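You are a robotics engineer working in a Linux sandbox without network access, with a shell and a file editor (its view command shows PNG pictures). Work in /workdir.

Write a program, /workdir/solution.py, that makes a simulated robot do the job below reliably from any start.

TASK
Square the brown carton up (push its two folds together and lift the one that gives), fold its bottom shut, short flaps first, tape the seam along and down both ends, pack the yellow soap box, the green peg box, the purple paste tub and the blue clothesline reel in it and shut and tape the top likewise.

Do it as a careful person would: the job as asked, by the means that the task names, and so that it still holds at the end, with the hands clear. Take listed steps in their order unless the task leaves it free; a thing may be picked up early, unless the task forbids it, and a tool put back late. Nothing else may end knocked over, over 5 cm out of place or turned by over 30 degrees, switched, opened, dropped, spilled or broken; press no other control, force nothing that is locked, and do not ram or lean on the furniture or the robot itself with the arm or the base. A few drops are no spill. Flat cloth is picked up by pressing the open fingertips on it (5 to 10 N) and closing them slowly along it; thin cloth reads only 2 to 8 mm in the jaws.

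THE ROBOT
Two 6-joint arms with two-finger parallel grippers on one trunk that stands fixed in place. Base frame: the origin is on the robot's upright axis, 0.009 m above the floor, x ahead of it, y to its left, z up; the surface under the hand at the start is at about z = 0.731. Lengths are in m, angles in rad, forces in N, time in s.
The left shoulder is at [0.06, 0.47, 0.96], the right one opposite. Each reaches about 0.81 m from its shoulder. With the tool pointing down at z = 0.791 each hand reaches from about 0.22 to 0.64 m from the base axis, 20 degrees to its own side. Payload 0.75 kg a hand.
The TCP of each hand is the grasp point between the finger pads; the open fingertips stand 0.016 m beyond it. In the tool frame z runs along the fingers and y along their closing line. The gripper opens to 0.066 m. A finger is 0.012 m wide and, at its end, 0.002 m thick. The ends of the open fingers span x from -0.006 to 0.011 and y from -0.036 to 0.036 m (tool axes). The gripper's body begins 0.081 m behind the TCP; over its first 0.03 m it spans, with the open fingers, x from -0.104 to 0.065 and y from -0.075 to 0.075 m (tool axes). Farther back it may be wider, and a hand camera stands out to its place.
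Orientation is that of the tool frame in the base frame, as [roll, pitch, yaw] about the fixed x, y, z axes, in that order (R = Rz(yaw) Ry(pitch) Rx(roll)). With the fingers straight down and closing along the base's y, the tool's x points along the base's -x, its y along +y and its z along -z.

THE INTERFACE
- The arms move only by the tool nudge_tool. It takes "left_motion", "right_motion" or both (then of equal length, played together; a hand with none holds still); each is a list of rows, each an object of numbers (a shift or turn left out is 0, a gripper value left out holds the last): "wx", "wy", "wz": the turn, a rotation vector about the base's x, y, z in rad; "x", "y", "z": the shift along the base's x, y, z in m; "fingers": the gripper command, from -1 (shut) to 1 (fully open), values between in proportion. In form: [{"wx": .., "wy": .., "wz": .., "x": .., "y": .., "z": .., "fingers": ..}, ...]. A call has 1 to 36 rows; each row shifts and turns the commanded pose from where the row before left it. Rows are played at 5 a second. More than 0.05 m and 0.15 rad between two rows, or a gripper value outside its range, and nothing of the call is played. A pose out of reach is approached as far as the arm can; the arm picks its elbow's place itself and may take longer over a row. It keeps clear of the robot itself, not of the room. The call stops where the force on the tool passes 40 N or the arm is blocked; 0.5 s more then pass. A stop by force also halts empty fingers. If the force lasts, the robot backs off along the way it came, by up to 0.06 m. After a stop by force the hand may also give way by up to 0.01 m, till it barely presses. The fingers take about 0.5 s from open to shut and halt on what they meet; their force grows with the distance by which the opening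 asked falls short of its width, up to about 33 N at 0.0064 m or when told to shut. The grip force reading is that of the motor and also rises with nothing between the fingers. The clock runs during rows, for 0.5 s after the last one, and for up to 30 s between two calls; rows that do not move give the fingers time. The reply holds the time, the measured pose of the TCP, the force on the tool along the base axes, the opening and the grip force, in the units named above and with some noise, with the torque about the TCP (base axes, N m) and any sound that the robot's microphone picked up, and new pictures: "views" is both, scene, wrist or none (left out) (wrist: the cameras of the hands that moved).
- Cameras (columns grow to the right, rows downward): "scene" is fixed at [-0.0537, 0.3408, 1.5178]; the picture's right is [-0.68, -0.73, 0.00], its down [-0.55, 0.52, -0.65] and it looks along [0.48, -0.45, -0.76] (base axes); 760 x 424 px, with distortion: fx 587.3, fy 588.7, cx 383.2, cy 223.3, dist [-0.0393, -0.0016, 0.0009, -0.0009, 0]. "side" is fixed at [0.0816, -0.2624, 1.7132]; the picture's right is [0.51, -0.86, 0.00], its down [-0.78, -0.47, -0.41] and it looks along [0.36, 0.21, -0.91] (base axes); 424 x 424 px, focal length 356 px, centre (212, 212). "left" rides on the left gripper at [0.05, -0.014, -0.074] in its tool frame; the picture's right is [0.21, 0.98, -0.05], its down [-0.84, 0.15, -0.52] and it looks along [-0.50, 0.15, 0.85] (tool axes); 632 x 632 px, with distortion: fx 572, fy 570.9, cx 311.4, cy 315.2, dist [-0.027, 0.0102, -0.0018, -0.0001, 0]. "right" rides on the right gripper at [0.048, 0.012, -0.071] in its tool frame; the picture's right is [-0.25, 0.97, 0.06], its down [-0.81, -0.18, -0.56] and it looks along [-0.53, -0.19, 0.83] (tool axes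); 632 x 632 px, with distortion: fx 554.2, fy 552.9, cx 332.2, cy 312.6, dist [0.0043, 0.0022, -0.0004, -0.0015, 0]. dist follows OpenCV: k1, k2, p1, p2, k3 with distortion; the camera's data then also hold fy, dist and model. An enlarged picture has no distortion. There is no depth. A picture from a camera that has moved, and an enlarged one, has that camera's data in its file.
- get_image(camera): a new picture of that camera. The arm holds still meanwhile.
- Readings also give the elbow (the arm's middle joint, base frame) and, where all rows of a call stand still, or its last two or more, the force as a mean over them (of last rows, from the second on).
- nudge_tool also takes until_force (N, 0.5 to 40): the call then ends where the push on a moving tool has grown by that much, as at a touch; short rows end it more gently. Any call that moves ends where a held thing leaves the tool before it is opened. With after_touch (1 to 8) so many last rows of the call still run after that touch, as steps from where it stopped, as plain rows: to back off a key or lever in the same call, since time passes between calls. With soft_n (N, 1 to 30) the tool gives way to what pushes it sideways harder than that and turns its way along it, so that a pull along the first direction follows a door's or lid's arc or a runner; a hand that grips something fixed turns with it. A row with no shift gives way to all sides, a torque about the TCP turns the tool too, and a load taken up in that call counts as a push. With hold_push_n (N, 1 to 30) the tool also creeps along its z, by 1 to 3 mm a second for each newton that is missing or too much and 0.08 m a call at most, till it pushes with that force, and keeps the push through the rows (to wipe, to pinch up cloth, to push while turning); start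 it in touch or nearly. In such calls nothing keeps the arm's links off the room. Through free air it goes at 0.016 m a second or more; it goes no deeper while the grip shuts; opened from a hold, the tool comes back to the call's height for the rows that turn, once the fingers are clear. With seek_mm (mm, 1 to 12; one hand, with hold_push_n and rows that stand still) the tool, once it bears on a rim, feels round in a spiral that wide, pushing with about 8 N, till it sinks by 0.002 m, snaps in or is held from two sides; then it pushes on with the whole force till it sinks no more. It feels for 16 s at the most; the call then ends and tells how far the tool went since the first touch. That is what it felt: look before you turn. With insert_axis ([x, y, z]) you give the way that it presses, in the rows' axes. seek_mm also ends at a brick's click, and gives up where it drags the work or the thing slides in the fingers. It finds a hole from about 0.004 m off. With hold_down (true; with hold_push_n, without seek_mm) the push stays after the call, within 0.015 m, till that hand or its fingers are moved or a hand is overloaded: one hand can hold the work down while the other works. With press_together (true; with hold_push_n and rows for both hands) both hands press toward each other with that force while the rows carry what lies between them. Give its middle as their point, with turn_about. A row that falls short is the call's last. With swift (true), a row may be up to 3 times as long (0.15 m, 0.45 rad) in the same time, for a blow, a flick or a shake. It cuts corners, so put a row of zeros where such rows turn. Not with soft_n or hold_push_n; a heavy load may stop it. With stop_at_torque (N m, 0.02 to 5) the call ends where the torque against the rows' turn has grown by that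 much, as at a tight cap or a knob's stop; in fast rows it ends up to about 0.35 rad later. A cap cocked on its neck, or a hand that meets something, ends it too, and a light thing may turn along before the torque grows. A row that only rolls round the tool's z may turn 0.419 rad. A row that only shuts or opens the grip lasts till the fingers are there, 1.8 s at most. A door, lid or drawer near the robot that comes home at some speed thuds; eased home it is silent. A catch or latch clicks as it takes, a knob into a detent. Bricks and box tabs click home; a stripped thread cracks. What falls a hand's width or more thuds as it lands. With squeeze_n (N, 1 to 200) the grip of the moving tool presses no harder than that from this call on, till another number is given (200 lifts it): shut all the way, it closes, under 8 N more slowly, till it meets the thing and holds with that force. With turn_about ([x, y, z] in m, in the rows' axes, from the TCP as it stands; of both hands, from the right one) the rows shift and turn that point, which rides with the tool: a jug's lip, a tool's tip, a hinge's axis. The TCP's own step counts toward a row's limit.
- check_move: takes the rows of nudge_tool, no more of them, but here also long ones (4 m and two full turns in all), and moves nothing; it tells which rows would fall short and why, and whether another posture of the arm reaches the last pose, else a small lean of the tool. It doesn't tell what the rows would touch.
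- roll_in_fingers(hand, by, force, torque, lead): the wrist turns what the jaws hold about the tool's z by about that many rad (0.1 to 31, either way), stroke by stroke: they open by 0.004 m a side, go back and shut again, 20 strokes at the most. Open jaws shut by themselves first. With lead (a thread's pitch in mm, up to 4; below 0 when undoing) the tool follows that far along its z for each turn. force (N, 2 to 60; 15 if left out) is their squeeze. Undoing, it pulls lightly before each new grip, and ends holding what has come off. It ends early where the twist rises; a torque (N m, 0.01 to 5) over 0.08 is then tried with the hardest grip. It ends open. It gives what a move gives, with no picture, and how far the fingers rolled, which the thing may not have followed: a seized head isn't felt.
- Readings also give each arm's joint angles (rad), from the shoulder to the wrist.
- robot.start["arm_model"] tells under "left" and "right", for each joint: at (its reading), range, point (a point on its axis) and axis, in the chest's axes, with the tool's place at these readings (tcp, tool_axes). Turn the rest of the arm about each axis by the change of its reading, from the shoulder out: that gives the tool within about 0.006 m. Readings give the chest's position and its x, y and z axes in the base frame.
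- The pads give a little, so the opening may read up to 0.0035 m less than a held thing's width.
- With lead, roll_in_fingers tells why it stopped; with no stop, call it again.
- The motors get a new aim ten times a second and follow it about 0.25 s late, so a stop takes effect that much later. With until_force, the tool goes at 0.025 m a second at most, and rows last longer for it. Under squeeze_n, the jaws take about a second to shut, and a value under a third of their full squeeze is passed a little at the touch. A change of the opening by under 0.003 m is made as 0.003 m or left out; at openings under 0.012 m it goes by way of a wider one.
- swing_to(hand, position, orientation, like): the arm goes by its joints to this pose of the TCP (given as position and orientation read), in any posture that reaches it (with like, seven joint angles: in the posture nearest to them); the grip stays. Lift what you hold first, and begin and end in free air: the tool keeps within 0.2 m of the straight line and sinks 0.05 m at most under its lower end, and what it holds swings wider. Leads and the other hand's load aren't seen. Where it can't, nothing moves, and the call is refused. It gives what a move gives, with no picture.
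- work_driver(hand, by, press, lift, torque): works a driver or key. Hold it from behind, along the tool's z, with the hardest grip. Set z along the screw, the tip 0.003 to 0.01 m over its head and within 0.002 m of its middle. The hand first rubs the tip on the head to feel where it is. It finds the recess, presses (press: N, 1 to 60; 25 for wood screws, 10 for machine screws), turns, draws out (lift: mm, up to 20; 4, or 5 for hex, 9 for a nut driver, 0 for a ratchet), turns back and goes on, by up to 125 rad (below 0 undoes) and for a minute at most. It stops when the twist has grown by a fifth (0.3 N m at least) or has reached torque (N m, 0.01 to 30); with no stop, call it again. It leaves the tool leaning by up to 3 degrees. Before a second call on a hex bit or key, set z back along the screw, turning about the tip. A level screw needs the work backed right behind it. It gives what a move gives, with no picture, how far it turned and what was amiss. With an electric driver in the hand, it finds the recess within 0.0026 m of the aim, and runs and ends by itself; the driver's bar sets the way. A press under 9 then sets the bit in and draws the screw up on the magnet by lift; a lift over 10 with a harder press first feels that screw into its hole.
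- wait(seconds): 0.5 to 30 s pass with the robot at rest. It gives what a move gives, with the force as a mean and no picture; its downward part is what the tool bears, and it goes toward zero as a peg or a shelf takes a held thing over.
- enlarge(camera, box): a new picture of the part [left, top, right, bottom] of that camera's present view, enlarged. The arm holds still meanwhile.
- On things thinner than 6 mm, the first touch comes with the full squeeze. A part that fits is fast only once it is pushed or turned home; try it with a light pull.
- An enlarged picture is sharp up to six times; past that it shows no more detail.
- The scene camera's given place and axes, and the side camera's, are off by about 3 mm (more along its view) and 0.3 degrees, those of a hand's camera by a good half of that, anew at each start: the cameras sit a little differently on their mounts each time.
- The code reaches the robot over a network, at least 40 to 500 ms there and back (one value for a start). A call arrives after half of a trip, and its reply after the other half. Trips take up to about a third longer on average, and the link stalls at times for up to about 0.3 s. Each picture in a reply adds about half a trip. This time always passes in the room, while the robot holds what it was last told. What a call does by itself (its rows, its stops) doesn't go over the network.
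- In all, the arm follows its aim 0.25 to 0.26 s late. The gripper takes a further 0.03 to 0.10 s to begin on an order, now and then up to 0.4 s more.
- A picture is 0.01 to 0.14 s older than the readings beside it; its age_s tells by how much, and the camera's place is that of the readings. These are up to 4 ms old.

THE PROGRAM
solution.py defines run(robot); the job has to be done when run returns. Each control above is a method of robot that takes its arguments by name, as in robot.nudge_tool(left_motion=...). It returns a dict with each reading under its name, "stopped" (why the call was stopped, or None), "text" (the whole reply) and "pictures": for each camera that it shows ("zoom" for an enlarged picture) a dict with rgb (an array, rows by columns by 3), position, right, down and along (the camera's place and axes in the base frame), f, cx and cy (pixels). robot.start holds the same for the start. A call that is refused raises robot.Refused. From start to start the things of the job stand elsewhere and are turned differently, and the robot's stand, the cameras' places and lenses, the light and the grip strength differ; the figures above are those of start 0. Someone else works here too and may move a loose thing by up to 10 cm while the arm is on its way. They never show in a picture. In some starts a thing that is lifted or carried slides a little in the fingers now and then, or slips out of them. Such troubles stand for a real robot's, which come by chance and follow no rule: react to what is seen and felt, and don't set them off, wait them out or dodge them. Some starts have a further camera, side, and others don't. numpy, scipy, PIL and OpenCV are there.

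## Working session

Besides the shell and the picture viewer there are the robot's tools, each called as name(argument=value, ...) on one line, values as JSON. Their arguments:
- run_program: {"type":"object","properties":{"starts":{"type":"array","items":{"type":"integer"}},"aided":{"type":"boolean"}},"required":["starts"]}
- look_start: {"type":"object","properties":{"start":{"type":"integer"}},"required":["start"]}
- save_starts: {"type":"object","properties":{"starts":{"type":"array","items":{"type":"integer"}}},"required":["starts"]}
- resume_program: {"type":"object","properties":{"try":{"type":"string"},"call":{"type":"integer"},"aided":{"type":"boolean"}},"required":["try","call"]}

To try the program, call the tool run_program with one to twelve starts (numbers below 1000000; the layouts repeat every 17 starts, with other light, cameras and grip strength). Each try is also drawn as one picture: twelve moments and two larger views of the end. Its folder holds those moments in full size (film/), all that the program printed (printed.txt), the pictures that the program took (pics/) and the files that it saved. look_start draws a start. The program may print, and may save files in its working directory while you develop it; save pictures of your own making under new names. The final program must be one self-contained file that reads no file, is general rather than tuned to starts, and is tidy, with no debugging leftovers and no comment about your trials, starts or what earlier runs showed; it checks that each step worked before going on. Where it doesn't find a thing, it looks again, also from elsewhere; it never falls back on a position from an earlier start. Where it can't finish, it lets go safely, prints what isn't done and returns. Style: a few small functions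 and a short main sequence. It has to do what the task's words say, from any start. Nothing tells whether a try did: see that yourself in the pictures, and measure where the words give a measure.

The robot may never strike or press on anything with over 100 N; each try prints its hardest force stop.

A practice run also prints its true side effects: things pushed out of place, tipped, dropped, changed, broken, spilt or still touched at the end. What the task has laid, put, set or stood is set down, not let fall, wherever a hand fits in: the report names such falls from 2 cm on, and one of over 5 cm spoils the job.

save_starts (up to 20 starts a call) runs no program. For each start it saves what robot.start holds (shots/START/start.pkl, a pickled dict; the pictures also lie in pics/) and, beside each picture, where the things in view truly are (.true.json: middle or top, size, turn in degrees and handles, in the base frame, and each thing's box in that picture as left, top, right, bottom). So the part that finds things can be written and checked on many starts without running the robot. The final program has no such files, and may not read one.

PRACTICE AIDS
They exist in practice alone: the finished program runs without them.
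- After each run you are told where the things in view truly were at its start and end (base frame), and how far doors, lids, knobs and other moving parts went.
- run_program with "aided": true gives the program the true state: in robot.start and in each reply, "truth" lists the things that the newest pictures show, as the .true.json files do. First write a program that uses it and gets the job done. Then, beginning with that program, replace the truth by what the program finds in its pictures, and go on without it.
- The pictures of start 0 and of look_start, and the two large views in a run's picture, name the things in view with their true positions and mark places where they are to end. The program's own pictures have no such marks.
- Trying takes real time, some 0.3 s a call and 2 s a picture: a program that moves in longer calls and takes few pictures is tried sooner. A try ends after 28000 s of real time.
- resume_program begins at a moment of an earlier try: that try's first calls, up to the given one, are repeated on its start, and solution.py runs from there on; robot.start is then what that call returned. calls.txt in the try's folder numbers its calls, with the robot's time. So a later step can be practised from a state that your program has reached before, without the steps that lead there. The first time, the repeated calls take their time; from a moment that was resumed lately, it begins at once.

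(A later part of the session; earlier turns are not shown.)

View /workdir/runs/109_start33/film.png

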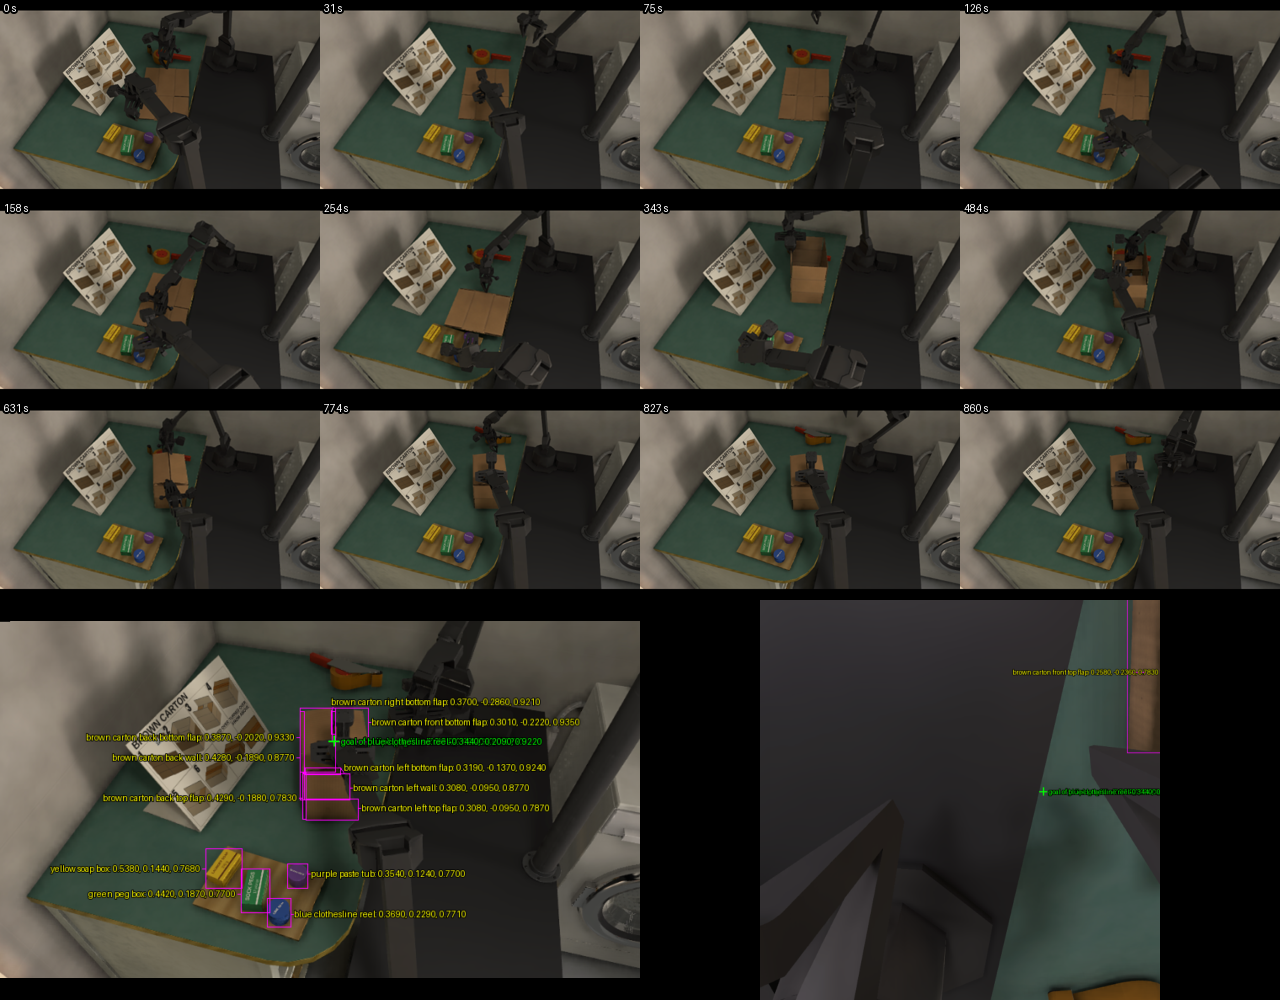

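```bash
cd /workdir && cat solution.py && wc -l dev/core.py dev/vision.py dev/job1.py dev/job2.py dev/job3.py dev/log.py && cat dev/job2.py
```

```text
import sys; sys.path.insert(0,'/workdir/dev')
from log import main
import job3
def run(robot): main(robot,job3.STEPS,5,3,0,('098_start33_338',4))
   461 dev/core.py
   559 dev/vision.py
   164 dev/job1.py
   580 dev/job2.py
   222 dev/job3.py
   116 dev/log.py
  2102 total
from job1 import *

# ---------------------------------------------------------------- folding the flaps

FAR, LEFT, NEAR, RIGHT = range(4)
ON_FLAPS, ON_BOTTOM = .187, .105


def flap(K, which, angle):
    """A flap's frame: x points outward, y along the hinge and z along the flap."""
    return K @ pose(R=rot(Z, 90 * which)) @ pose((.12, 0, -.004) if which % 2 else (.085, 0, 0), rot(Y, -angle))


def see_carton(bench, *flaps):
    """Looks at the standing carton, whose flaps should be at the given angles; gives its pose."""
    carton = bench.things['carton']
    carton.form[1:1 + len(flaps)] = flaps
    bench.look(carton, (3, 8, 8, 8, 8))
    return carton.T


def push_strokes(K, side):
    """The edge of the lower pad pushes a short flap down."""
    def stroke(turn, roll, lever):
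        poses = []
        for angle, off in [(0, .035)] + [(a, .003) for a in (0, 0, 8, 16, 24, 32, 40, 50, 60, 70, 80, 90, 96, 75, 50)] + [(40, .03)]:
            R = K[:3, :3] @ aim(turn - 90 * side, min(35, 28 + .7 * angle), roll)
            poses.append(tip_at(place(flap(K, 2 - side, angle), (off, -.038 * side, lever)) + .02 * R[:, 1] * np.sign(R[2, 1]), R))
        return poses
    return [(abs(turn) / 20 + 200 * (.064 - lever), stroke(turn, roll, lever))
            for turn, roll, lever in product((0, -15, 15), (90, -90), (.064, .056))]


def crease_strokes(K):
    """The jaws straddle the right wall and squeeze its flap against it."""
    way = ((0, 100), (8, 50), (13, 30), (19, 12), (19, -2), (20, -14), (20, -23), (19, -30), (16, -33), (13, -36), (13, -38),
           (13, -38), (22, -25), (22, 100))
    return [(abs(tilt - 5) / 5, [K @ tip_at(vec(24, y - 122, z - 4) / 1000, rot(Y, -25) @ rot(X, -tilt) @ aim(90, 90, 90)) for y, z in way])
            for tilt in (5, 15, -5)]


def turn_strokes(K, side):
    """The fingers pinch the end of a long flap and turn it down."""
    def stroke(down, roll):
        T = tip_at((0, .097, .072 - down * 2e-4), aim(-90, down, roll))
        poses = [flap(K, 1 - side, angle) @ T for angle in (0, 10, 20, 30, 40, 50, 60, 70, 78, 80, 59 - 9 * side)]
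        return [poses[0] @ pose(-.05 * Z)] + poses + [poses[-1] @ pose(-.05 * Z)]
    return [(abs(down - 10) / 10, stroke(down, roll)) for down, roll in product((-10, 0, 10, 20), (0, 180))]


def seam_strokes(K):
    """The open left fingers come down astride the seam."""
    return [(abs(turn) / 10 + abs(down - 40) / 10,
             [K @ tip_at((0, .07, z), aim(turn - 90, down)) for z in (.1, .07, .06, .045, .03, .015, .006)])
            for turn, down in product((0, -15, 15, -30), (25, 33, 40, 50))]


def crease(bench, K):
    """Folds the right short flap over so far and so long that it stays down."""
    stroke = bench.go('right', crease_strokes(K), .066)
    bench.move(dict(right=stroke[1:2]))
    for part, opening in ((stroke[2:6], .044), (stroke[6:9], .026)):
        bench.follow(dict(right=part))
        bench.grip(dict(right=opening))
    bench.follow(dict(right=stroke[9:-2]))
    bench.note('deep')  # dev
    bench.rest(60)
    bench.grip(dict(right=.066))
    bench.move(dict(right=stroke[-2:-1]), push=dict(right=NONE))
    bench.move(dict(right=stroke[-1:]))


def turn_down(bench, K, hand):
    """Turns a long flap nearly shut and keeps hold of it; gives the rest of the stroke."""
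    stroke = bench.go(hand, turn_strokes(K, bench.arms[hand].side), .04)
    bench.follow({hand: stroke[1:2] * 2}, 3)
    bench.grip({hand: 0})
    bench.press({hand: bench.arms[hand].push - 2 * Z})
    bench.follow({hand: stroke[2:-2]}, 4)
    return stroke[-2:]


def hold_seam(bench, stroke):
    """The left hand presses the long flaps down and stays there."""
    bench.follow(dict(left=stroke), 10)
    bench.press(dict(left=-10 * Z))
    print('   seam lag', np.round(bench.lag('left') * 1e3))  # dev
    see_carton(bench, 90, 90, 90)
    bench.arms['left'].holds_seam = True


def fold_shut(bench):
    """Folds the upper flaps shut, the short ones first, and leaves the left hand holding the seam down."""
    K = see_carton(bench)
    strokes = {hand: bench.go(hand, push_strokes(K, arm.side), .04) for hand, arm in bench.arms.items()}
    bench.move({hand: strokes[hand][1:2] for hand in HANDS}, .05)
    bench.follow({hand: strokes[hand][2:-3] for hand in HANDS})
    bench.note('short')  # dev
    bench.rest(20)
    bench.move(dict(right=strokes['right'][-3:-1]), .05, push=dict(right=NONE))
    bench.move(dict(right=strokes['right'][-1:]), .05)
    bench.leave('right', K, (0, -.03, .04))
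    crease(bench, see_carton(bench, 0, 95, 0, 55))
    near = turn_down(bench, see_carton(bench, 0, 95, 0, 95), 'right')
    bench.leave('left', K, (0, 0, .02), (0, .13, .03))
    far = turn_down(bench, see_carton(bench, 0, 90, 80), 'left')
    bench.rest(60)
    bench.move(dict(left=far[:1], right=near[:1]), .06, push=dict(left=NONE))
    bench.grip(dict(left=.03))
    bench.move(dict(left=far[1:]))
    hold = bench.go('left', seam_strokes(see_carton(bench, 48, 90, 68)), .066)
    bench.follow(dict(left=hold[1:5]))
    bench.press(dict(right=NONE))
    bench.grip(dict(right=.016))
    bench.move(dict(right=near[1:]), .06)
    hold_seam(bench, hold[5:])


# ---------------------------------------------------------------- taping

def gun_grip(slant=30):
    """The tool's pose on the gun. The more the fingers slant along the handle, the firmer they hold it."""
    return pose(.048 * X, rot(Y, -slant) @ aim(0, 90, 180)) @ pose(.006 * Z)


def gun_strokes(G, held, spare=0):
    """The fingers come down on the handle and tip the gun up on its nose, first letting it swivel to the slant of `held`."""
    corners, pivot = np.vstack(gun_shape()['red orange yellow']) - .005 * Z, pose(.048 * X)
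    inward = unit(vec(*Arm('right').shoulder[:2], G[2, 3]) - G[:3, 3])

    def stroke(slant, turn, shift, way, tip):
        swivel = rot(Y, np.degrees(np.arcsin(held[0, 2])) - slant)
        tips = [*blend(pose(), pose(R=swivel), (0, .5)), *blend(pose(R=swivel), pose(R=rot(rot(Z, way) @ Y, tip)), (0, .3, .6, 1))]
        poses = [pose(shift * (1 - T[2, 2])) @ G @ pivot @ pose(R=rot(Z, turn)) @ T @ inv(pivot) for T in tips]
        poses = [pose((G[2, 3] - .029 + spare * (.3 - T[2, 0]) - place(T, corners)[:, 2].min()) * Z) @ T @ grip
                 for T, grip in zip(poses, blend(gun_grip(slant), held, (0, .5, 1, 1, 1, 1)))]
        return [pose(.08 * Z) @ poses[0]] + poses + [pose(.04 * Z) @ poses[-1]]
    return [(abs(slant - 20) / 40 + abs(turn) / 10 + 4 * norm(shift - .15 * G[:3, 0]) + abs(way) / 100 + (72 - tip) / 10,
             stroke(slant, turn, shift, way, tip))
            for slant, turn, shift, way, tip in product((0, 15, 28), (0, 8, -8, 16, -16), (.15 * G[:3, 0], NONE, .3 * inward, -.25 * inward),
                                                        (0, 40, -40), (72, 55))]


def gun_poses(K, held, places):
    """Tool poses from the roller's place on the carton and the gun's elevation and swing."""
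    def tool(y, z, elevation, swing=0):
        R = rot(Z, swing) @ rot(X, elevation) @ np.transpose([-Y, Z, -X])
        return K @ pose((0, y, z), R) @ pose(-ROLLER) @ held
    return [tool(*numbers) for numbers in places]


def right_end_strokes(K, held):
    def stroke(e):
        dabs = ((-.156, -.028, e), (-.13, -.04, e), (-.152, .002, e), (-.13, -.009, e), (-.152, 0, e))
        return gun_poses(K, held, [(-.17, .04, 105), *dabs, (-.145, .034, e), (-.11, .036, 100)])
    return [((130 - e) / 10, stroke(e)) for e in (130, 120, 108)]


def top_strokes(K, held, first=0):
    way = [(-.1, .034), (-.1, .018)] + [(y, .0145) for y in np.linspace(-.075, .106, 8)]
    return [(abs(e - 91) / 6, gun_poses(K, held, [(y, z, e) for y, z in way[first:]])) for e in (91, 84, 98, 76)]


def left_end_strokes(K, held):
    def stroke(e, swing):
        way = ((.125, .028, 68), (.146, .024, 48), (.147, -.006, e + 10), (.13, -.011, e), (.13, -.03, e), (.13, -.048, e + 4),
               (.146, -.046, e + 14), (.135, -.046, 58), (.16, -.045, 58), (.15, .06, 75))
        return gun_poses(K, held, [(*numbers, swing) for numbers in way])
    return [((e - 5) / 10 + swing / 1.5, stroke(e, swing)) for e, swing in product((5, 10, 15, 21, 28, 35), (0, 3, 6))]


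def steady_strokes(K):
    """One left finger presses on the far flap, as near to the carton's middle as the gun's way allows."""
    def stroke(spot, R):
        return [K @ tip_at((*spot, z) - .033 * R[:, 1], R) for z in (.03, .004)]
    return [(25 * spot[1] + abs(down - 25) / 20, stroke(spot, aim(turn - 90, down, roll))) for spot, turn, down, roll in product(
        ((.055, .02), (.065, .04), (.068, .065), (.068, .095)), (-8, -19, -30), (16, 25, 35), (-120, -105, -135))]


def hoist_strokes(G, sign):
    """The fingers raise the end of the handle till the gun hangs from them; `sign` is that of their y in the gun's axes."""
    def stroke(first, last, shift):
        turned = level(G @ pose(R=rot(Z, 90 - 90 * sign)), 0)[:3, :3] @ aim(0, 90)
        way = [(0, .08, first), (0, 0, first)] + [(a, 0, first + (last - first) * a / 78) for a in (15, 35, 55, 68, 78)]
        return [pose(place(G, -.025 * X) + shift * (1 - cos) + (.272 * sin + .029 * (cos - 1) + up) * Z, rot(across, pitch) @ turned)
                @ pose(-.007 * Z) for a, up, pitch in way + [(78, .03, last), (78, .03, last + 30)] for cos, _, sin in rot(Y, a)[:1]]

    across, inward = np.cross(Z, G[:3, 0]), unit(vec(*Arm('right').shoulder[:2], G[2, 3]) - G[:3, 3])
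    return [(abs(first) / 40 + abs(last + 15) / 60 + 3 * norm(shift - .27 * G[:3, 0]), stroke(first, last, shift))
            for first, last, shift in product((0, 25, -25), (-15, 15, -45, 40, -70), (.27 * G[:3, 0], .1 * G[:3, 0] + .1 * inward))]


def hold_gun(bench):
    """Sees how the gun lies in the fingers; it may have swivelled round their pads or slid along them."""
    guesses = [gun_grip() @ pose((.01 - slid) * Z, rot(Y, swivel)) @ pose(-.01 * Z) for swivel, slid in product((0, -15, 15, 32), (0, .015))]
    return bench.check_grip(bench.things['gun'], ROLLER, guesses)


def find_gun(bench):
    """Looks for the gun anywhere on the table, lying on either face or standing on either edge."""
    def fitted(R):
        gun.T = pose((*spot, bench.table + max(.029, -(corners @ R[2]).min())), R)
        return bench.discover(gun, views, radius, range(0, 360, 12)), gun.T

    gun, corners = bench.things['gun'], np.vstack(gun_shape()['red orange yellow'])
    spots = [(gun.T[:2, 3], .3), ((.42, -.75), .3), ((.38, -.5), .3), ((.35, -.1), .3)]
    while spots:
        spot, radius = spots.pop(0)
        gun.T = gun.T if radius < .3 else pose((spot[0] - .1, spot[1], bench.table))
        with suppress(Failed):
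            bench.watch('right', gun, down=60, distance=.35 + radius / 2)
        views = bench.views(gun, False)
        sure, gun.T = max(map(fitted, (np.eye(3), rot(X, 180), rot(Y, -21) @ rot(X, -90), rot(Y, -7) @ rot(X, 90))), key=lambda seen: seen[0])
        bench.show(gun, f'found {sure:.2f} up{gun.T[2, 1:3].round()}')  # dev
        if sure > .65 and radius < .3:
            return
        if sure > .4 and radius == .3:
            spots.insert(0, (gun.T[:2, 3], .15))
    raise Failed('the gun is not to be seen')


def hoist_gun(bench):
    """Lets the gun dangle from the end of its handle and lays it down right side up where it is easy to take."""
    def laying(G):
        return [(cost, poses[:0:-1]) for cost, poses in hoist_strokes(G, sign)[::2]]

    def costs(G):
        yield bench.crowding(gun, .03)
        yield bench.rate('right', laying(G), .05, ('gun',))
        yield bench.rate('right', gun_strokes(G, gun_grip()), .05, ('gun',), 0)

    gun = bench.things['gun']
    sign = min((1, -1), key=lambda s: bench.rate('right', hoist_strokes(gun.T, s), .05, ('gun',), .003))
    G = bench.best_place(gun, [(5 * np.hypot(x, y) + abs(turn) / 60, pose((x, y, 0)) @ gun.home @ pose(R=rot(Z, turn)))
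                               for x, y, turn in product((0, -.06, .06), (0, -.06, .06), (0, -30, 30))], costs)
    stroke = bench.approach('right', gun, lambda: hoist_strokes(gun.T, sign), .05)
    if not grip_handle(bench, stroke[1]):
        raise Failed('the gun cannot be gripped')
    bench.carry('right', gun, .3)
    bench.move(dict(right=stroke[2:]), .08, push=dict(right=NONE))
    across = sign * bench.tool('right')[:3, 1]
    gun.T = pose(place(bench.tool('right'), .007 * Z) - .025 * Z, np.transpose([-Z, across, np.cross(across, Z)]))
    bench.carry('right', gun, .4)
    bench.check_grip(gun)
    lay_gun(bench, bench.go('right', laying(G), but=('table',), enough=-1), G)


def right_gun(bench):
    """Finds a gun that may have fallen, and tips, slides or turns it over till it can be taken."""
    gun = bench.things['gun']
    for _ in range(5):
        find_gun(bench)
        face, roll = gun.T[:3, 2], place(gun.T, ROLL)
        print('   costs', bench.rate('right', gun_strokes(gun.T, gun_grip()), .05, ('gun',), 0), bench.rate('right', hoist_strokes(gun.T, 1) + hoist_strokes(gun.T, -1), .05, ('gun',), .003))  # dev
        if face[2] > .5 and bench.rate('right', gun_strokes(gun.T, gun_grip()), .05, ('gun',), 0) < 5:
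            return
        if abs(face[2]) > .5 and bench.rate('right', hoist_strokes(gun.T, 1) + hoist_strokes(gun.T, -1), .05, ('gun',), .003) < 5:
            hoist_gun(bench)
            continue
        top, way = vec(*roll[:2], gun.corners()[:, 2].max() + .002), shorten((place(gun.home, ROLL) - roll) * (1, 1, 0), .1)
        with suppress(Failed):
            bench.drag('right', gun, place(inv(gun.T), top), top + (way if abs(face[2]) > .5 else .07 * face * np.sign(face @ way)), 9)
    raise Failed('the gun lies where it cannot be taken')


def grip_handle(bench, T):
    """Lowers the right hand to T and shuts it loosely; if the handle is not there, it draws back and gives False."""
    bench.follow(dict(right=[pose(.035 * Z) @ T]), 3)
    if bench.follow(dict(right=[pose(.005 * Z) @ T, T]), 3, .04) and norm(bench.lag('right')) < .01:
        bench.grip(dict(right=0), squeeze_n=12)
        if .018 < bench.width('right') < .034:
            return True
    bench.grip(dict(right=.05), squeeze_n=200)
    bench.leave('right', pose(), .08 * Z)
    return False


def take_gun(bench):
    gun = bench.things['gun']
    if gun.astray:
        right_gun(bench)
    for _ in range(3):
        stroke = bench.approach('right', gun, lambda: gun_strokes(gun.T, gun_grip()), .05)
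        if grip_handle(bench, stroke[1]):
            break
    else:
        raise Failed('the gun cannot be gripped')
    gun.home, gun.astray = gun.T if gun.home is None else gun.home, True
    bench.carry('right', gun, .25)
    bench.move(dict(right=stroke[2:4]), .06, push=dict(right=NONE))
    bench.grip(dict(right=0), squeeze_n=200)
    gun.T = bench.measured('right') @ inv(gun_grip())
    bench.carry('right', gun, .4, (.12, .015, 0))
    bench.move(dict(right=stroke[4:]), .08)
    hold_gun(bench)


def lay_gun(bench, stroke, G):
    """Lowers the gun along the stroke till it rests at G, and lets go."""
    gun = bench.things['gun']
    bench.move(dict(right=stroke[1:]), .05)
    bench.follow(dict(right=[pose(-.004 * Z) @ stroke[-1]]), 2, .03, -5 * Z)
    bench.release(gun, .05, G[2, 3])
    bench.leave('right', G, .09 * Z)
    gun.T = G
    if bench.look(gun) > .03:
        raise Failed('the gun does not lie in its place')
    gun.astray = False


def put_gun(bench, G):
    for _ in range(2):
        stroke = bench.go('right', [(cost, poses[:0:-1]) for cost, poses in gun_strokes(G, hold_gun(bench), .014)], but=(), enough=-.003)
    lay_gun(bench, stroke, G)


def roll(bench, normal, force, poses):
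    """Leads the roller through the poses on a face; gives at how many of them tape was heard to unroll.

    While none is heard, it presses harder. On a wall the gun may twist down in the jaws, which prises them open;
    the wrist makes up for that.
    """
    def twisted():
        return np.clip((bench.width('right') - .0218) / .00025, 0, 16) * norm(normal[:2])

    arm, sunk, laid = bench.arms['right'], 0, []
    for T in poses:
        bench.heard, spot, sway = '', place(T, arm.push_at), T[:3, :3] @ np.cross(Z, arm.push_at)
        due = not laid or norm(spot - laid[-1]) > .04
        for _ in range(8):
            turn = twisted()
            bench.follow(dict(right=[pose(sunk * normal) @ T @ pose(R=rot(Z, np.copysign(turn, sway[2])))]), 3, .04, force * normal)
            give, short = normal @ arm.give() @ normal, bench.lag('right') @ normal
            slack, too_hard = np.radians(twisted() - turn) * abs(sway @ normal), short - .4 * force * give
            print(f'{force + short / give:.0f}N{(sunk - short - slack) * 1e3:.0f}t{twisted():.0f}', end=' ')  # dev
            if 'rip' in bench.heard or not due or too_hard > 0 or turn > 15 or sunk - short - slack > .014:
                sunk -= max(too_hard, 0)
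                if twisted() < turn + 3:
                    break
            else:
                sunk += np.clip(give - short, .002, .011) - slack
        laid += [spot] * ('rip' in bench.heard)
        bench.rolled(T is poses[-1])  # dev
    return len(laid)


def trim_gun(bench):
    """Sees how the gun hangs in the fingers. If it has swivelled, a looser grip lets it swing back."""
    held, here = hold_gun(bench), bench.tool('right')
    if place(held, .01 * Z)[2] > -.003:
        raise Failed('the gun has slid in the fingers')
    if held[0, 2] > gun_grip(40)[0, 2]:
        G = pose(.01 * Z) @ here @ inv(held)
        stroke = bench.onward('right', [(abs(turn) / 10, [G @ pose(.045 * Z, rot(Z, turn)) @ gun_grip(6), G @ gun_grip()])
                                        for turn in (0, 12, -12)])
        bench.move(dict(right=stroke[:1]))
        for squeeze in (12, 200):
            bench.grip(dict(right=0), squeeze_n=squeeze)
        bench.move(dict(right=stroke[1:]))
        held = hold_gun(bench)
    return held


def tape_right_end(bench):
    """Dabs the tape on the right end, low down and near the top."""
    held, K = trim_gun(bench), see_carton(bench)
    end = bench.onward('right', right_end_strokes(K, held))
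    bench.move(dict(right=end[:2]))
    for on, off in (end[2:4], end[4:6]):
        roll(bench, K[:3, 1], 4.5, [on])
        bench.move(dict(right=[off]), .05, push=dict(right=NONE))
    bench.move(dict(right=end[6:]), .06)


def tape_seam(bench):
    """Runs the gun along the seam; the left hand leaves it once the tape holds the flaps."""
    K = see_carton(bench)
    top = bench.onward('right', top_strokes(K, hold_gun(bench)))
    bench.follow(dict(right=top[:1] * 2), 3)
    if roll(bench, -Z, 6.5, top[1:5]) < 2:
        raise Failed('the tape does not stick')
    bench.leave('left', K, (0, 0, .04), (.12, .15, .1))
    roll(bench, -Z, 6.5, bench.onward('right', top_strokes(see_carton(bench), hold_gun(bench), 5)))
    bench.leave('right', K, .015 * Z)


def tape_left_end(bench):
    """Runs the gun down the left end while the left hand steadies the carton, and cuts the tape."""
    held, K = trim_gun(bench), see_carton(bench)
    end = bench.onward('right', left_end_strokes(K, held))
    bench.move(dict(right=end[:2]), .06)
    bench.follow(dict(right=end[2:3]), 2, .05)
    steady = bench.go('left', steady_strokes(K), .066, enough=.02, other=bench.swept('right', end[3:7]))
    bench.follow(dict(left=steady[1:]), 3)
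    bench.press(dict(left=bench.arms['left'].push - 18 * Z))
    roll(bench, -K[:3, 1], 4.5, end[3:6])
    bench.move(dict(right=end[6:7]), .05, push=dict(right=NONE))
    bench.leave('left', K, (0, 0, .04), (.12, .15, .1))
    bench.move(dict(right=end[7:]), .06)


def tape_tints(K, view):
    """How much more orange than the card at either side each spot is, along the seam and down both ends."""
    spots = [(vec(0, y, .002), Z) for y in np.linspace(-.108, .108, 19)]
    spots += [(vec(0, .122 * side, z), side * Y) for side, z in product((-1, 1), (-.013, -.024, -.034))]
    uv = view.project(place(K, [[spot + x * X for x in (-.05, -.012, .012, .05)] for spot, _ in spots]))
    orange, eye = sample(ndimage.uniform_filter(view.chroma @ (.5, -.85), 5), uv), place(inv(K), view.T[:3, 3])
    seen = (orange > .2).all(1) & [unit(eye - spot) @ normal > .2 for spot, normal in spots]
    return orange @ (-.5, .5, .5, -.5) * seen


def tape_gaps(bench):
    """Looks at both ends, from more places if need be; tells for each spot whether it lacks tape."""
    carton, tints = bench.things['carton'], 0
    for more, down in ((0, 40), (-30, 25), (30, 52)):
        for hand, turn in (('right', 40), ('left', 0)):
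            end = Thing('end', partial(box_shape, 'orange'), carton.T @ pose((0, .13 * bench.arms[hand].side, -.05)), (.1, .002, .05))
            bench.watch(hand, end, turn + more, down=down, distance=.35)
        K = see_carton(bench, 90, 90, 90)
        tints = np.maximum(tints, np.max([tape_tints(K, view) for view in bench.views(carton)], 0))
        print('   tint', *np.int32(tints * 100))  # dev
        if tints.min() > .14:
            break
    return tints <= .14


def tape(bench, rest):
    """Tapes the upper seam unless an earlier attempt has done so, and lays the gun at `rest`."""
    gaps = [] if bench.arms['left'].holds_seam else tape_gaps(bench)
    if any(gaps[:-3]):
        hold_seam(bench, bench.go('left', seam_strokes(see_carton(bench)), .066)[1:])
    take_gun(bench)
    K, held = bench.things['carton'].T, gun_grip(34)
    if bench.arms['left'].holds_seam:
        bench.go('right', [(a + b, end + top) for (a, end), (b, top) in product(right_end_strokes(K, held), top_strokes(K, held))])
        tape_right_end(bench)
        tape_seam(bench)
        tape_left_end(bench)
    elif any(gaps):
        bench.go('right', [(cost, gun_poses(K, held, [(.106, .03, 91)]) + end) for cost, end in left_end_strokes(K, held)])
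        tape_left_end(bench)
    put_gun(bench, rest)
    if any(tape_gaps(bench)):
        raise Failed('the tape has a gap')


# ---------------------------------------------------------------- standing the carton up and turning it over

def raise_strokes(K, site):
    """The right hand pinches the upper bottom flap of the lying carton and carries the carton upright to the site."""
    middles = blend(K @ pose(-.0505 * Z, rot(Y, 90)), site @ pose(-.0505 * Z), (.1, .3, .6, .9, 1, 1))
    way = [pose((*M[:2, 3], site[2, 3] - ON_FLAPS + up + rot(Y, angle)[0] @ (.089, 0, .1365)), M[:3, :3] @ rot(Y, angle - 90 + sag))
           @ pose(.0505 * Z) for M, angle, up, sag in zip(middles, (20, 45, 70, 90, 90, 90), (.01, .02, .03, .03, .025, 0), (0, 2, 3, 0, 0, 0))]

    def stroke(y, slant, roll):
        T = tip_at((.002, y, .05 + slant * 2e-4), aim(-90, 90 + slant, roll))
        poses = [pose(-.012 * Z) @ flap(K, FAR, -20) @ T] + [flap(W, FAR, 0) @ T for W in way]
        return [poses[0] @ pose(-.06 * Z)] + poses + [poses[-1] @ pose(-.05 * Z)]
    return [(abs(y) * 20, stroke(y, slant, roll))
            for (y, slant), roll in product(((.04, -25), (0, 0), (0, 25), (-.04, 45), (-.065, 60), (-.085, 80)), (0, 180))]


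def flip_strokes(K, site, side):
    """The hands clamp the carton by its ends; the right one rolls it over, and the left one is its pivot."""
    start, end = K @ pose(-.064 * Z), site @ pose(-.039 * Z)
    way = blend(start, end, np.linspace(0, 1, 7))
    way[:, 2, 3] = K[2, 3]

    def grip(out, tilt, roll):
        return tip_at((0, side * (.122 + out), 0), aim(-90 * side, tilt, roll))

    def stroke(roll):
        return ([pose(.08 * Z) @ start @ grip(.03, 14, roll), start @ grip(.03, 14, roll), start @ grip(0, 14, roll)]
                + [T @ grip(0, 0 if roll else 7, roll * (1 - i / 6)) for i, T in enumerate(way)]
                + [pose(up * Z) @ end @ grip(out, 14, 0) for up, out in ((.02, 0), (0, 0), (0, .025), (.1, .03))])
    return [(0, stroke(roll)) for roll in ((0,) if side > 0 else (180, -180))]


def sites(bench, height):
    """Poses for the carton, the cheaper the better both arms reach round it."""
    return [(10 * np.hypot(x - .39, y + .21) + abs(yaw - 60 - 180 * y) / 10, pose((x, y, bench.table + height), rot(Z, yaw)))
            for x, y, yaw in product(np.arange(.33, .48, .02), np.arange(-.29, -.08, .02), range(0, 40, 5))]


def working_costs(bench, K):
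    """The costs of shutting and taping the carton where it stands at K."""
    for strokes in (left_end_strokes, right_end_strokes, top_strokes):
        yield bench.rate('right', strokes(K, gun_grip(33)), .026, ('carton', 'gun'))
    yield bench.rate('right', crease_strokes(K), .066)
    for hand, strokes in product(HANDS, (push_strokes, turn_strokes)):
        yield bench.rate(hand, strokes(K, bench.arms[hand].side), .04, ('carton', *GOODS))


def stand_up(bench):
    """Stands the carton bottom up and square where the arms can work on it."""
    def costs(K):
        yield bench.crowding(carton, .02, .03)
        yield from working_costs(bench, K)
        yield bench.rate('right', raise_strokes(start, K), .05)
        yield bench.rate('right', grasps, .05, ('gun',), 0)
        for hand, arm in bench.arms.items():
            yield bench.rate(hand, [(0, poses[:10]) for _, poses in flip_strokes(K, K, arm.side)], .025, ('carton', 'gun'))

    carton = bench.things['carton']
    start, grasps = carton.T, gun_strokes(bench.things['gun'].T, gun_grip())
    site = bench.best_place(carton, sites(bench, ON_FLAPS), costs)
    stroke = bench.approach('right', carton, lambda: raise_strokes(carton.T, site), .05)
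    bench.move(dict(right=stroke[1:2]), .06)
    bench.grip(dict(right=0))
    bench.move(dict(right=stroke[2:-2]), .07)
    carton.T = pose(.02 * Z) @ site
    bench.watch('left', carton, down=60)
    bench.look(carton, (3, 4), (.02, .02, .01, .05, .05, .1))
    grip = inv(level(carton.T, site[2, 3])) @ stroke[-2]
    tipped = site @ pose((-.087, 0, -ON_FLAPS - .002), rot(Y, -4)) @ pose((.087, 0, ON_FLAPS))
    bench.move(dict(right=[pose(.015 * Z) @ tipped @ grip, tipped @ grip]), .04)
    carton.T = tipped
    for _ in range(4):
        bench.look(carton, (3, 4), (.02, .02, .005, .02, .03, .1))
        if abs(carton.form[0]) < 1:
            break
        grip = pose(-np.clip(carton.form[0], -6, 6) * .003 * Y) @ grip
        bench.move(dict(right=[tipped @ grip]), .03)
    bench.move(dict(right=[site @ grip]), .03)
    bench.grip(dict(right=.05))
    bench.leave('right', bench.tool('right'), (0, 0, -.05))
    carton.T = site
    see_carton(bench, 0)


def tape_bottom(bench):
    """Tapes the bottom and lays the gun where it is out of the way of the hand that turns the carton over."""
    def costs(G):
        yield bench.crowding(gun, .03)
        yield min(bench.rate('right', flip_strokes(K, pose((ON_BOTTOM - ON_FLAPS) * Z) @ K, -1), .05, enough=.025), 30)
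        yield bench.rate('right', gun_strokes(G, gun_grip()), .05, ('gun',), 0)

    gun, K = bench.things['gun'], bench.things['carton'].T
    home = gun.T if gun.home is None else gun.home
    shifts = [vec(x, y, 0) for x, y in product(np.arange(-.15, .16, .05), np.arange(-.2, .01, .05))]
    tape(bench, bench.best_place(gun, [(5 * norm(shift), pose(shift) @ home) for shift in shifts], costs))


def tape_top(bench):
    tape(bench, bench.things['gun'].home)


def turn_over(bench):
    def costs(site):
        yield bench.crowding(carton, .015, .03)
        for hand, arm in bench.arms.items():
            yield bench.rate(hand, flip_strokes(K, site, arm.side), .025)
        yield from working_costs(bench, site)

    def both(first, last):
        return {hand: strokes[hand][first:last] for hand in HANDS}

    def clamp(T, down=0):
        return {hand: -10 * arm.side * T[:3, 1] - down * Z for hand, arm in bench.arms.items()}

    carton, K = bench.things['carton'], see_carton(bench)
    shut, upright = carton.form, vec(-carton.form[0], 0, 0, 0, 0, 90)
    try:
        carton.form = upright
        site = bench.best_place(carton, sites(bench, ON_BOTTOM), costs)
    finally:
        carton.form = shut
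    strokes = {hand: bench.go(hand, flip_strokes(K, site, arm.side), .05 * (hand == 'right')) for hand, arm in bench.arms.items()}
    bench.move(both(1, 2))
    bench.follow({hand: blend(*strokes[hand][1:3], (.8, 1)) for hand in HANDS}, 2)
    bench.press(clamp(K))
    bench.move(both(3, 4), .06)
    bench.move(both(4, 10), .08, push=clamp(site))
    bench.note('180')  # dev
    bench.move(both(10, 11), .08)
    bench.move(both(11, 12), .03, push=clamp(site, 2))
    bench.press(dict(left=NONE, right=NONE))
    bench.move(both(12, 14), .08)
    carton.T, carton.form = site, upright
    see_carton(bench)
```

resume_program(try="098_start33", call=339, aided=true)

```text
start 33: the program ran to its end; ended at 1057 s after 156 calls; force stops 0; side effects: none; picture: runs/110_start33/film.png
truly, at the start (base frame, m): brown carton middle [0.337, -0.134, 0.742], turned -80.0 degrees; yellow soap box middle [0.538, 0.144, 0.768], turned -101.0 degrees; brown carton inside top [0.293, -0.142, 0.829], turned -80.0 degrees; green peg box middle [0.442, 0.187, 0.77], turned -80.0 degrees; purple paste tub middle [0.354, 0.124, 0.77], turned -10.0 degrees; blue clothesline reel middle [0.369, 0.229, 0.771], turned -109.0 degrees; goods board middle [0.436, 0.173, 0.746], turned 84.0 degrees; brown carton left wall middle [0.331, -0.099, 0.749], turned to 2.0 degrees (shut 90.0, open 0.0); brown carton left top flap middle [0.419, -0.083, 0.749], turned to 0.0 degrees (shut 90.0, open 0.0); brown carton left bottom flap middle [0.242, -0.116, 0.749], turned to 0.0 degrees (shut 90.0, open 0.0); brown carton front bottom flap middle [0.245, -0.151, 0.742], turned to 0.0 degrees (shut 90.0, open 0.0); brown carton front top flap middle [0.429, -0.117,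 0.742], turned to 0.0 degrees (shut 90.0, open 0.0); brown carton back wall middle [0.368, -0.301, 0.752], turned to 178.0 degrees (shut 90.0, open 0.0); brown carton back bottom flap middle [0.275, -0.318, 0.752], turned to 0.0 degrees (shut 90.0, open 0.0); brown carton back top flap middle [0.46, -0.284, 0.752], turned to 0.0 degrees (shut 90.0, open 0.0); carton leaflet middle [0.716, -0.184, 0.873], turned -99.0 degrees
truly, at the end (base frame, m): brown carton middle [0.252, -0.246, 0.877], turned -74.0 degrees; yellow soap box middle [0.538, 0.144, 0.768], turned -101.0 degrees; brown carton inside top [0.335, -0.222, 0.922], turned -74.0 degrees; green peg box middle [0.442, 0.187, 0.77], turned -80.0 degrees; purple paste tub middle [0.354, 0.124, 0.77], turned -10.0 degrees; blue clothesline reel middle [0.369, 0.229, 0.771], turned -109.0 degrees; brown carton right bottom flap middle [0.36, -0.3, 0.921], turned to 94.1 degrees (shut 90.0, open 0.0); brown carton left wall middle [0.302, -0.108, 0.877], turned to 87.7 degrees (shut 90.0, open 0.0); brown carton right wall middle [0.371, -0.342, 0.877], turned to 87.7 degrees (shut 90.0, open 0.0); brown carton left bottom flap middle [0.313, -0.15, 0.924], turned to 90.0 degrees (shut 90.0, open 0.0); brown carton front bottom flap middle [0.294, -0.234, 0.928], turned to 90.2 degrees (shut 90.0, open 0.0); brown carton left top flap middle [0.302, -0.108, 0.787], turned to 0.0 degrees (shut 90.0, open 0.0); brown carton back bottom flap middle [0.379, -0.216, 0.928], turned to 90.2 degrees (shut 90.0, open 0.0); brown carton right top flap middle [0.37, -0.342, 0.787], turned to 0.0 degrees (shut 90.0, open 0.0); red tape gun middle [0.423, -0.658, 0.77], turned 1.0 degrees; brown carton front top flap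 middle [0.253, -0.246, 0.783], turned to 1.4 degrees (shut 90.0, open 0.0)
truly, parts that move: brown carton left wall turns from 90 (shut) to 0 (open) degrees: 2 at the start, 2 to 87.8 on the way, 87.7 at the end; brown carton left top flap turns from 90 (shut) to 0 (open) degrees: 0 at the start, 0 to 0 on the way, 0 at the end; brown carton left bottom flap turns from 90 (shut) to 0 (open) degrees: 0 at the start, 0 to 90 on the way, 90 at the end; brown carton front bottom flap turns from 90 (shut) to 0 (open) degrees: 0 at the start, 0 to 90.3 on the way, 90.2 at the end; brown carton front top flap turns from 90 (shut) to 0 (open) degrees: 0 at the start, 0 to 1.6 on the way, 1.4 at the end; brown carton back wall turns from 90 (shut) to 0 (open) degrees: 178 at the start, 92.3 to 178 on the way, 92.3 at the end; brown carton back bottom flap turns from 90 (shut) to 0 (open) degrees: 0 at the start, 0 to 90.3 on the way, 90.2 at the end; brown carton back top flap turns from 90 (shut) to 0 (open) degrees: 0 at the start, 0 to 0.5 on the way, 0.5 at the end
```

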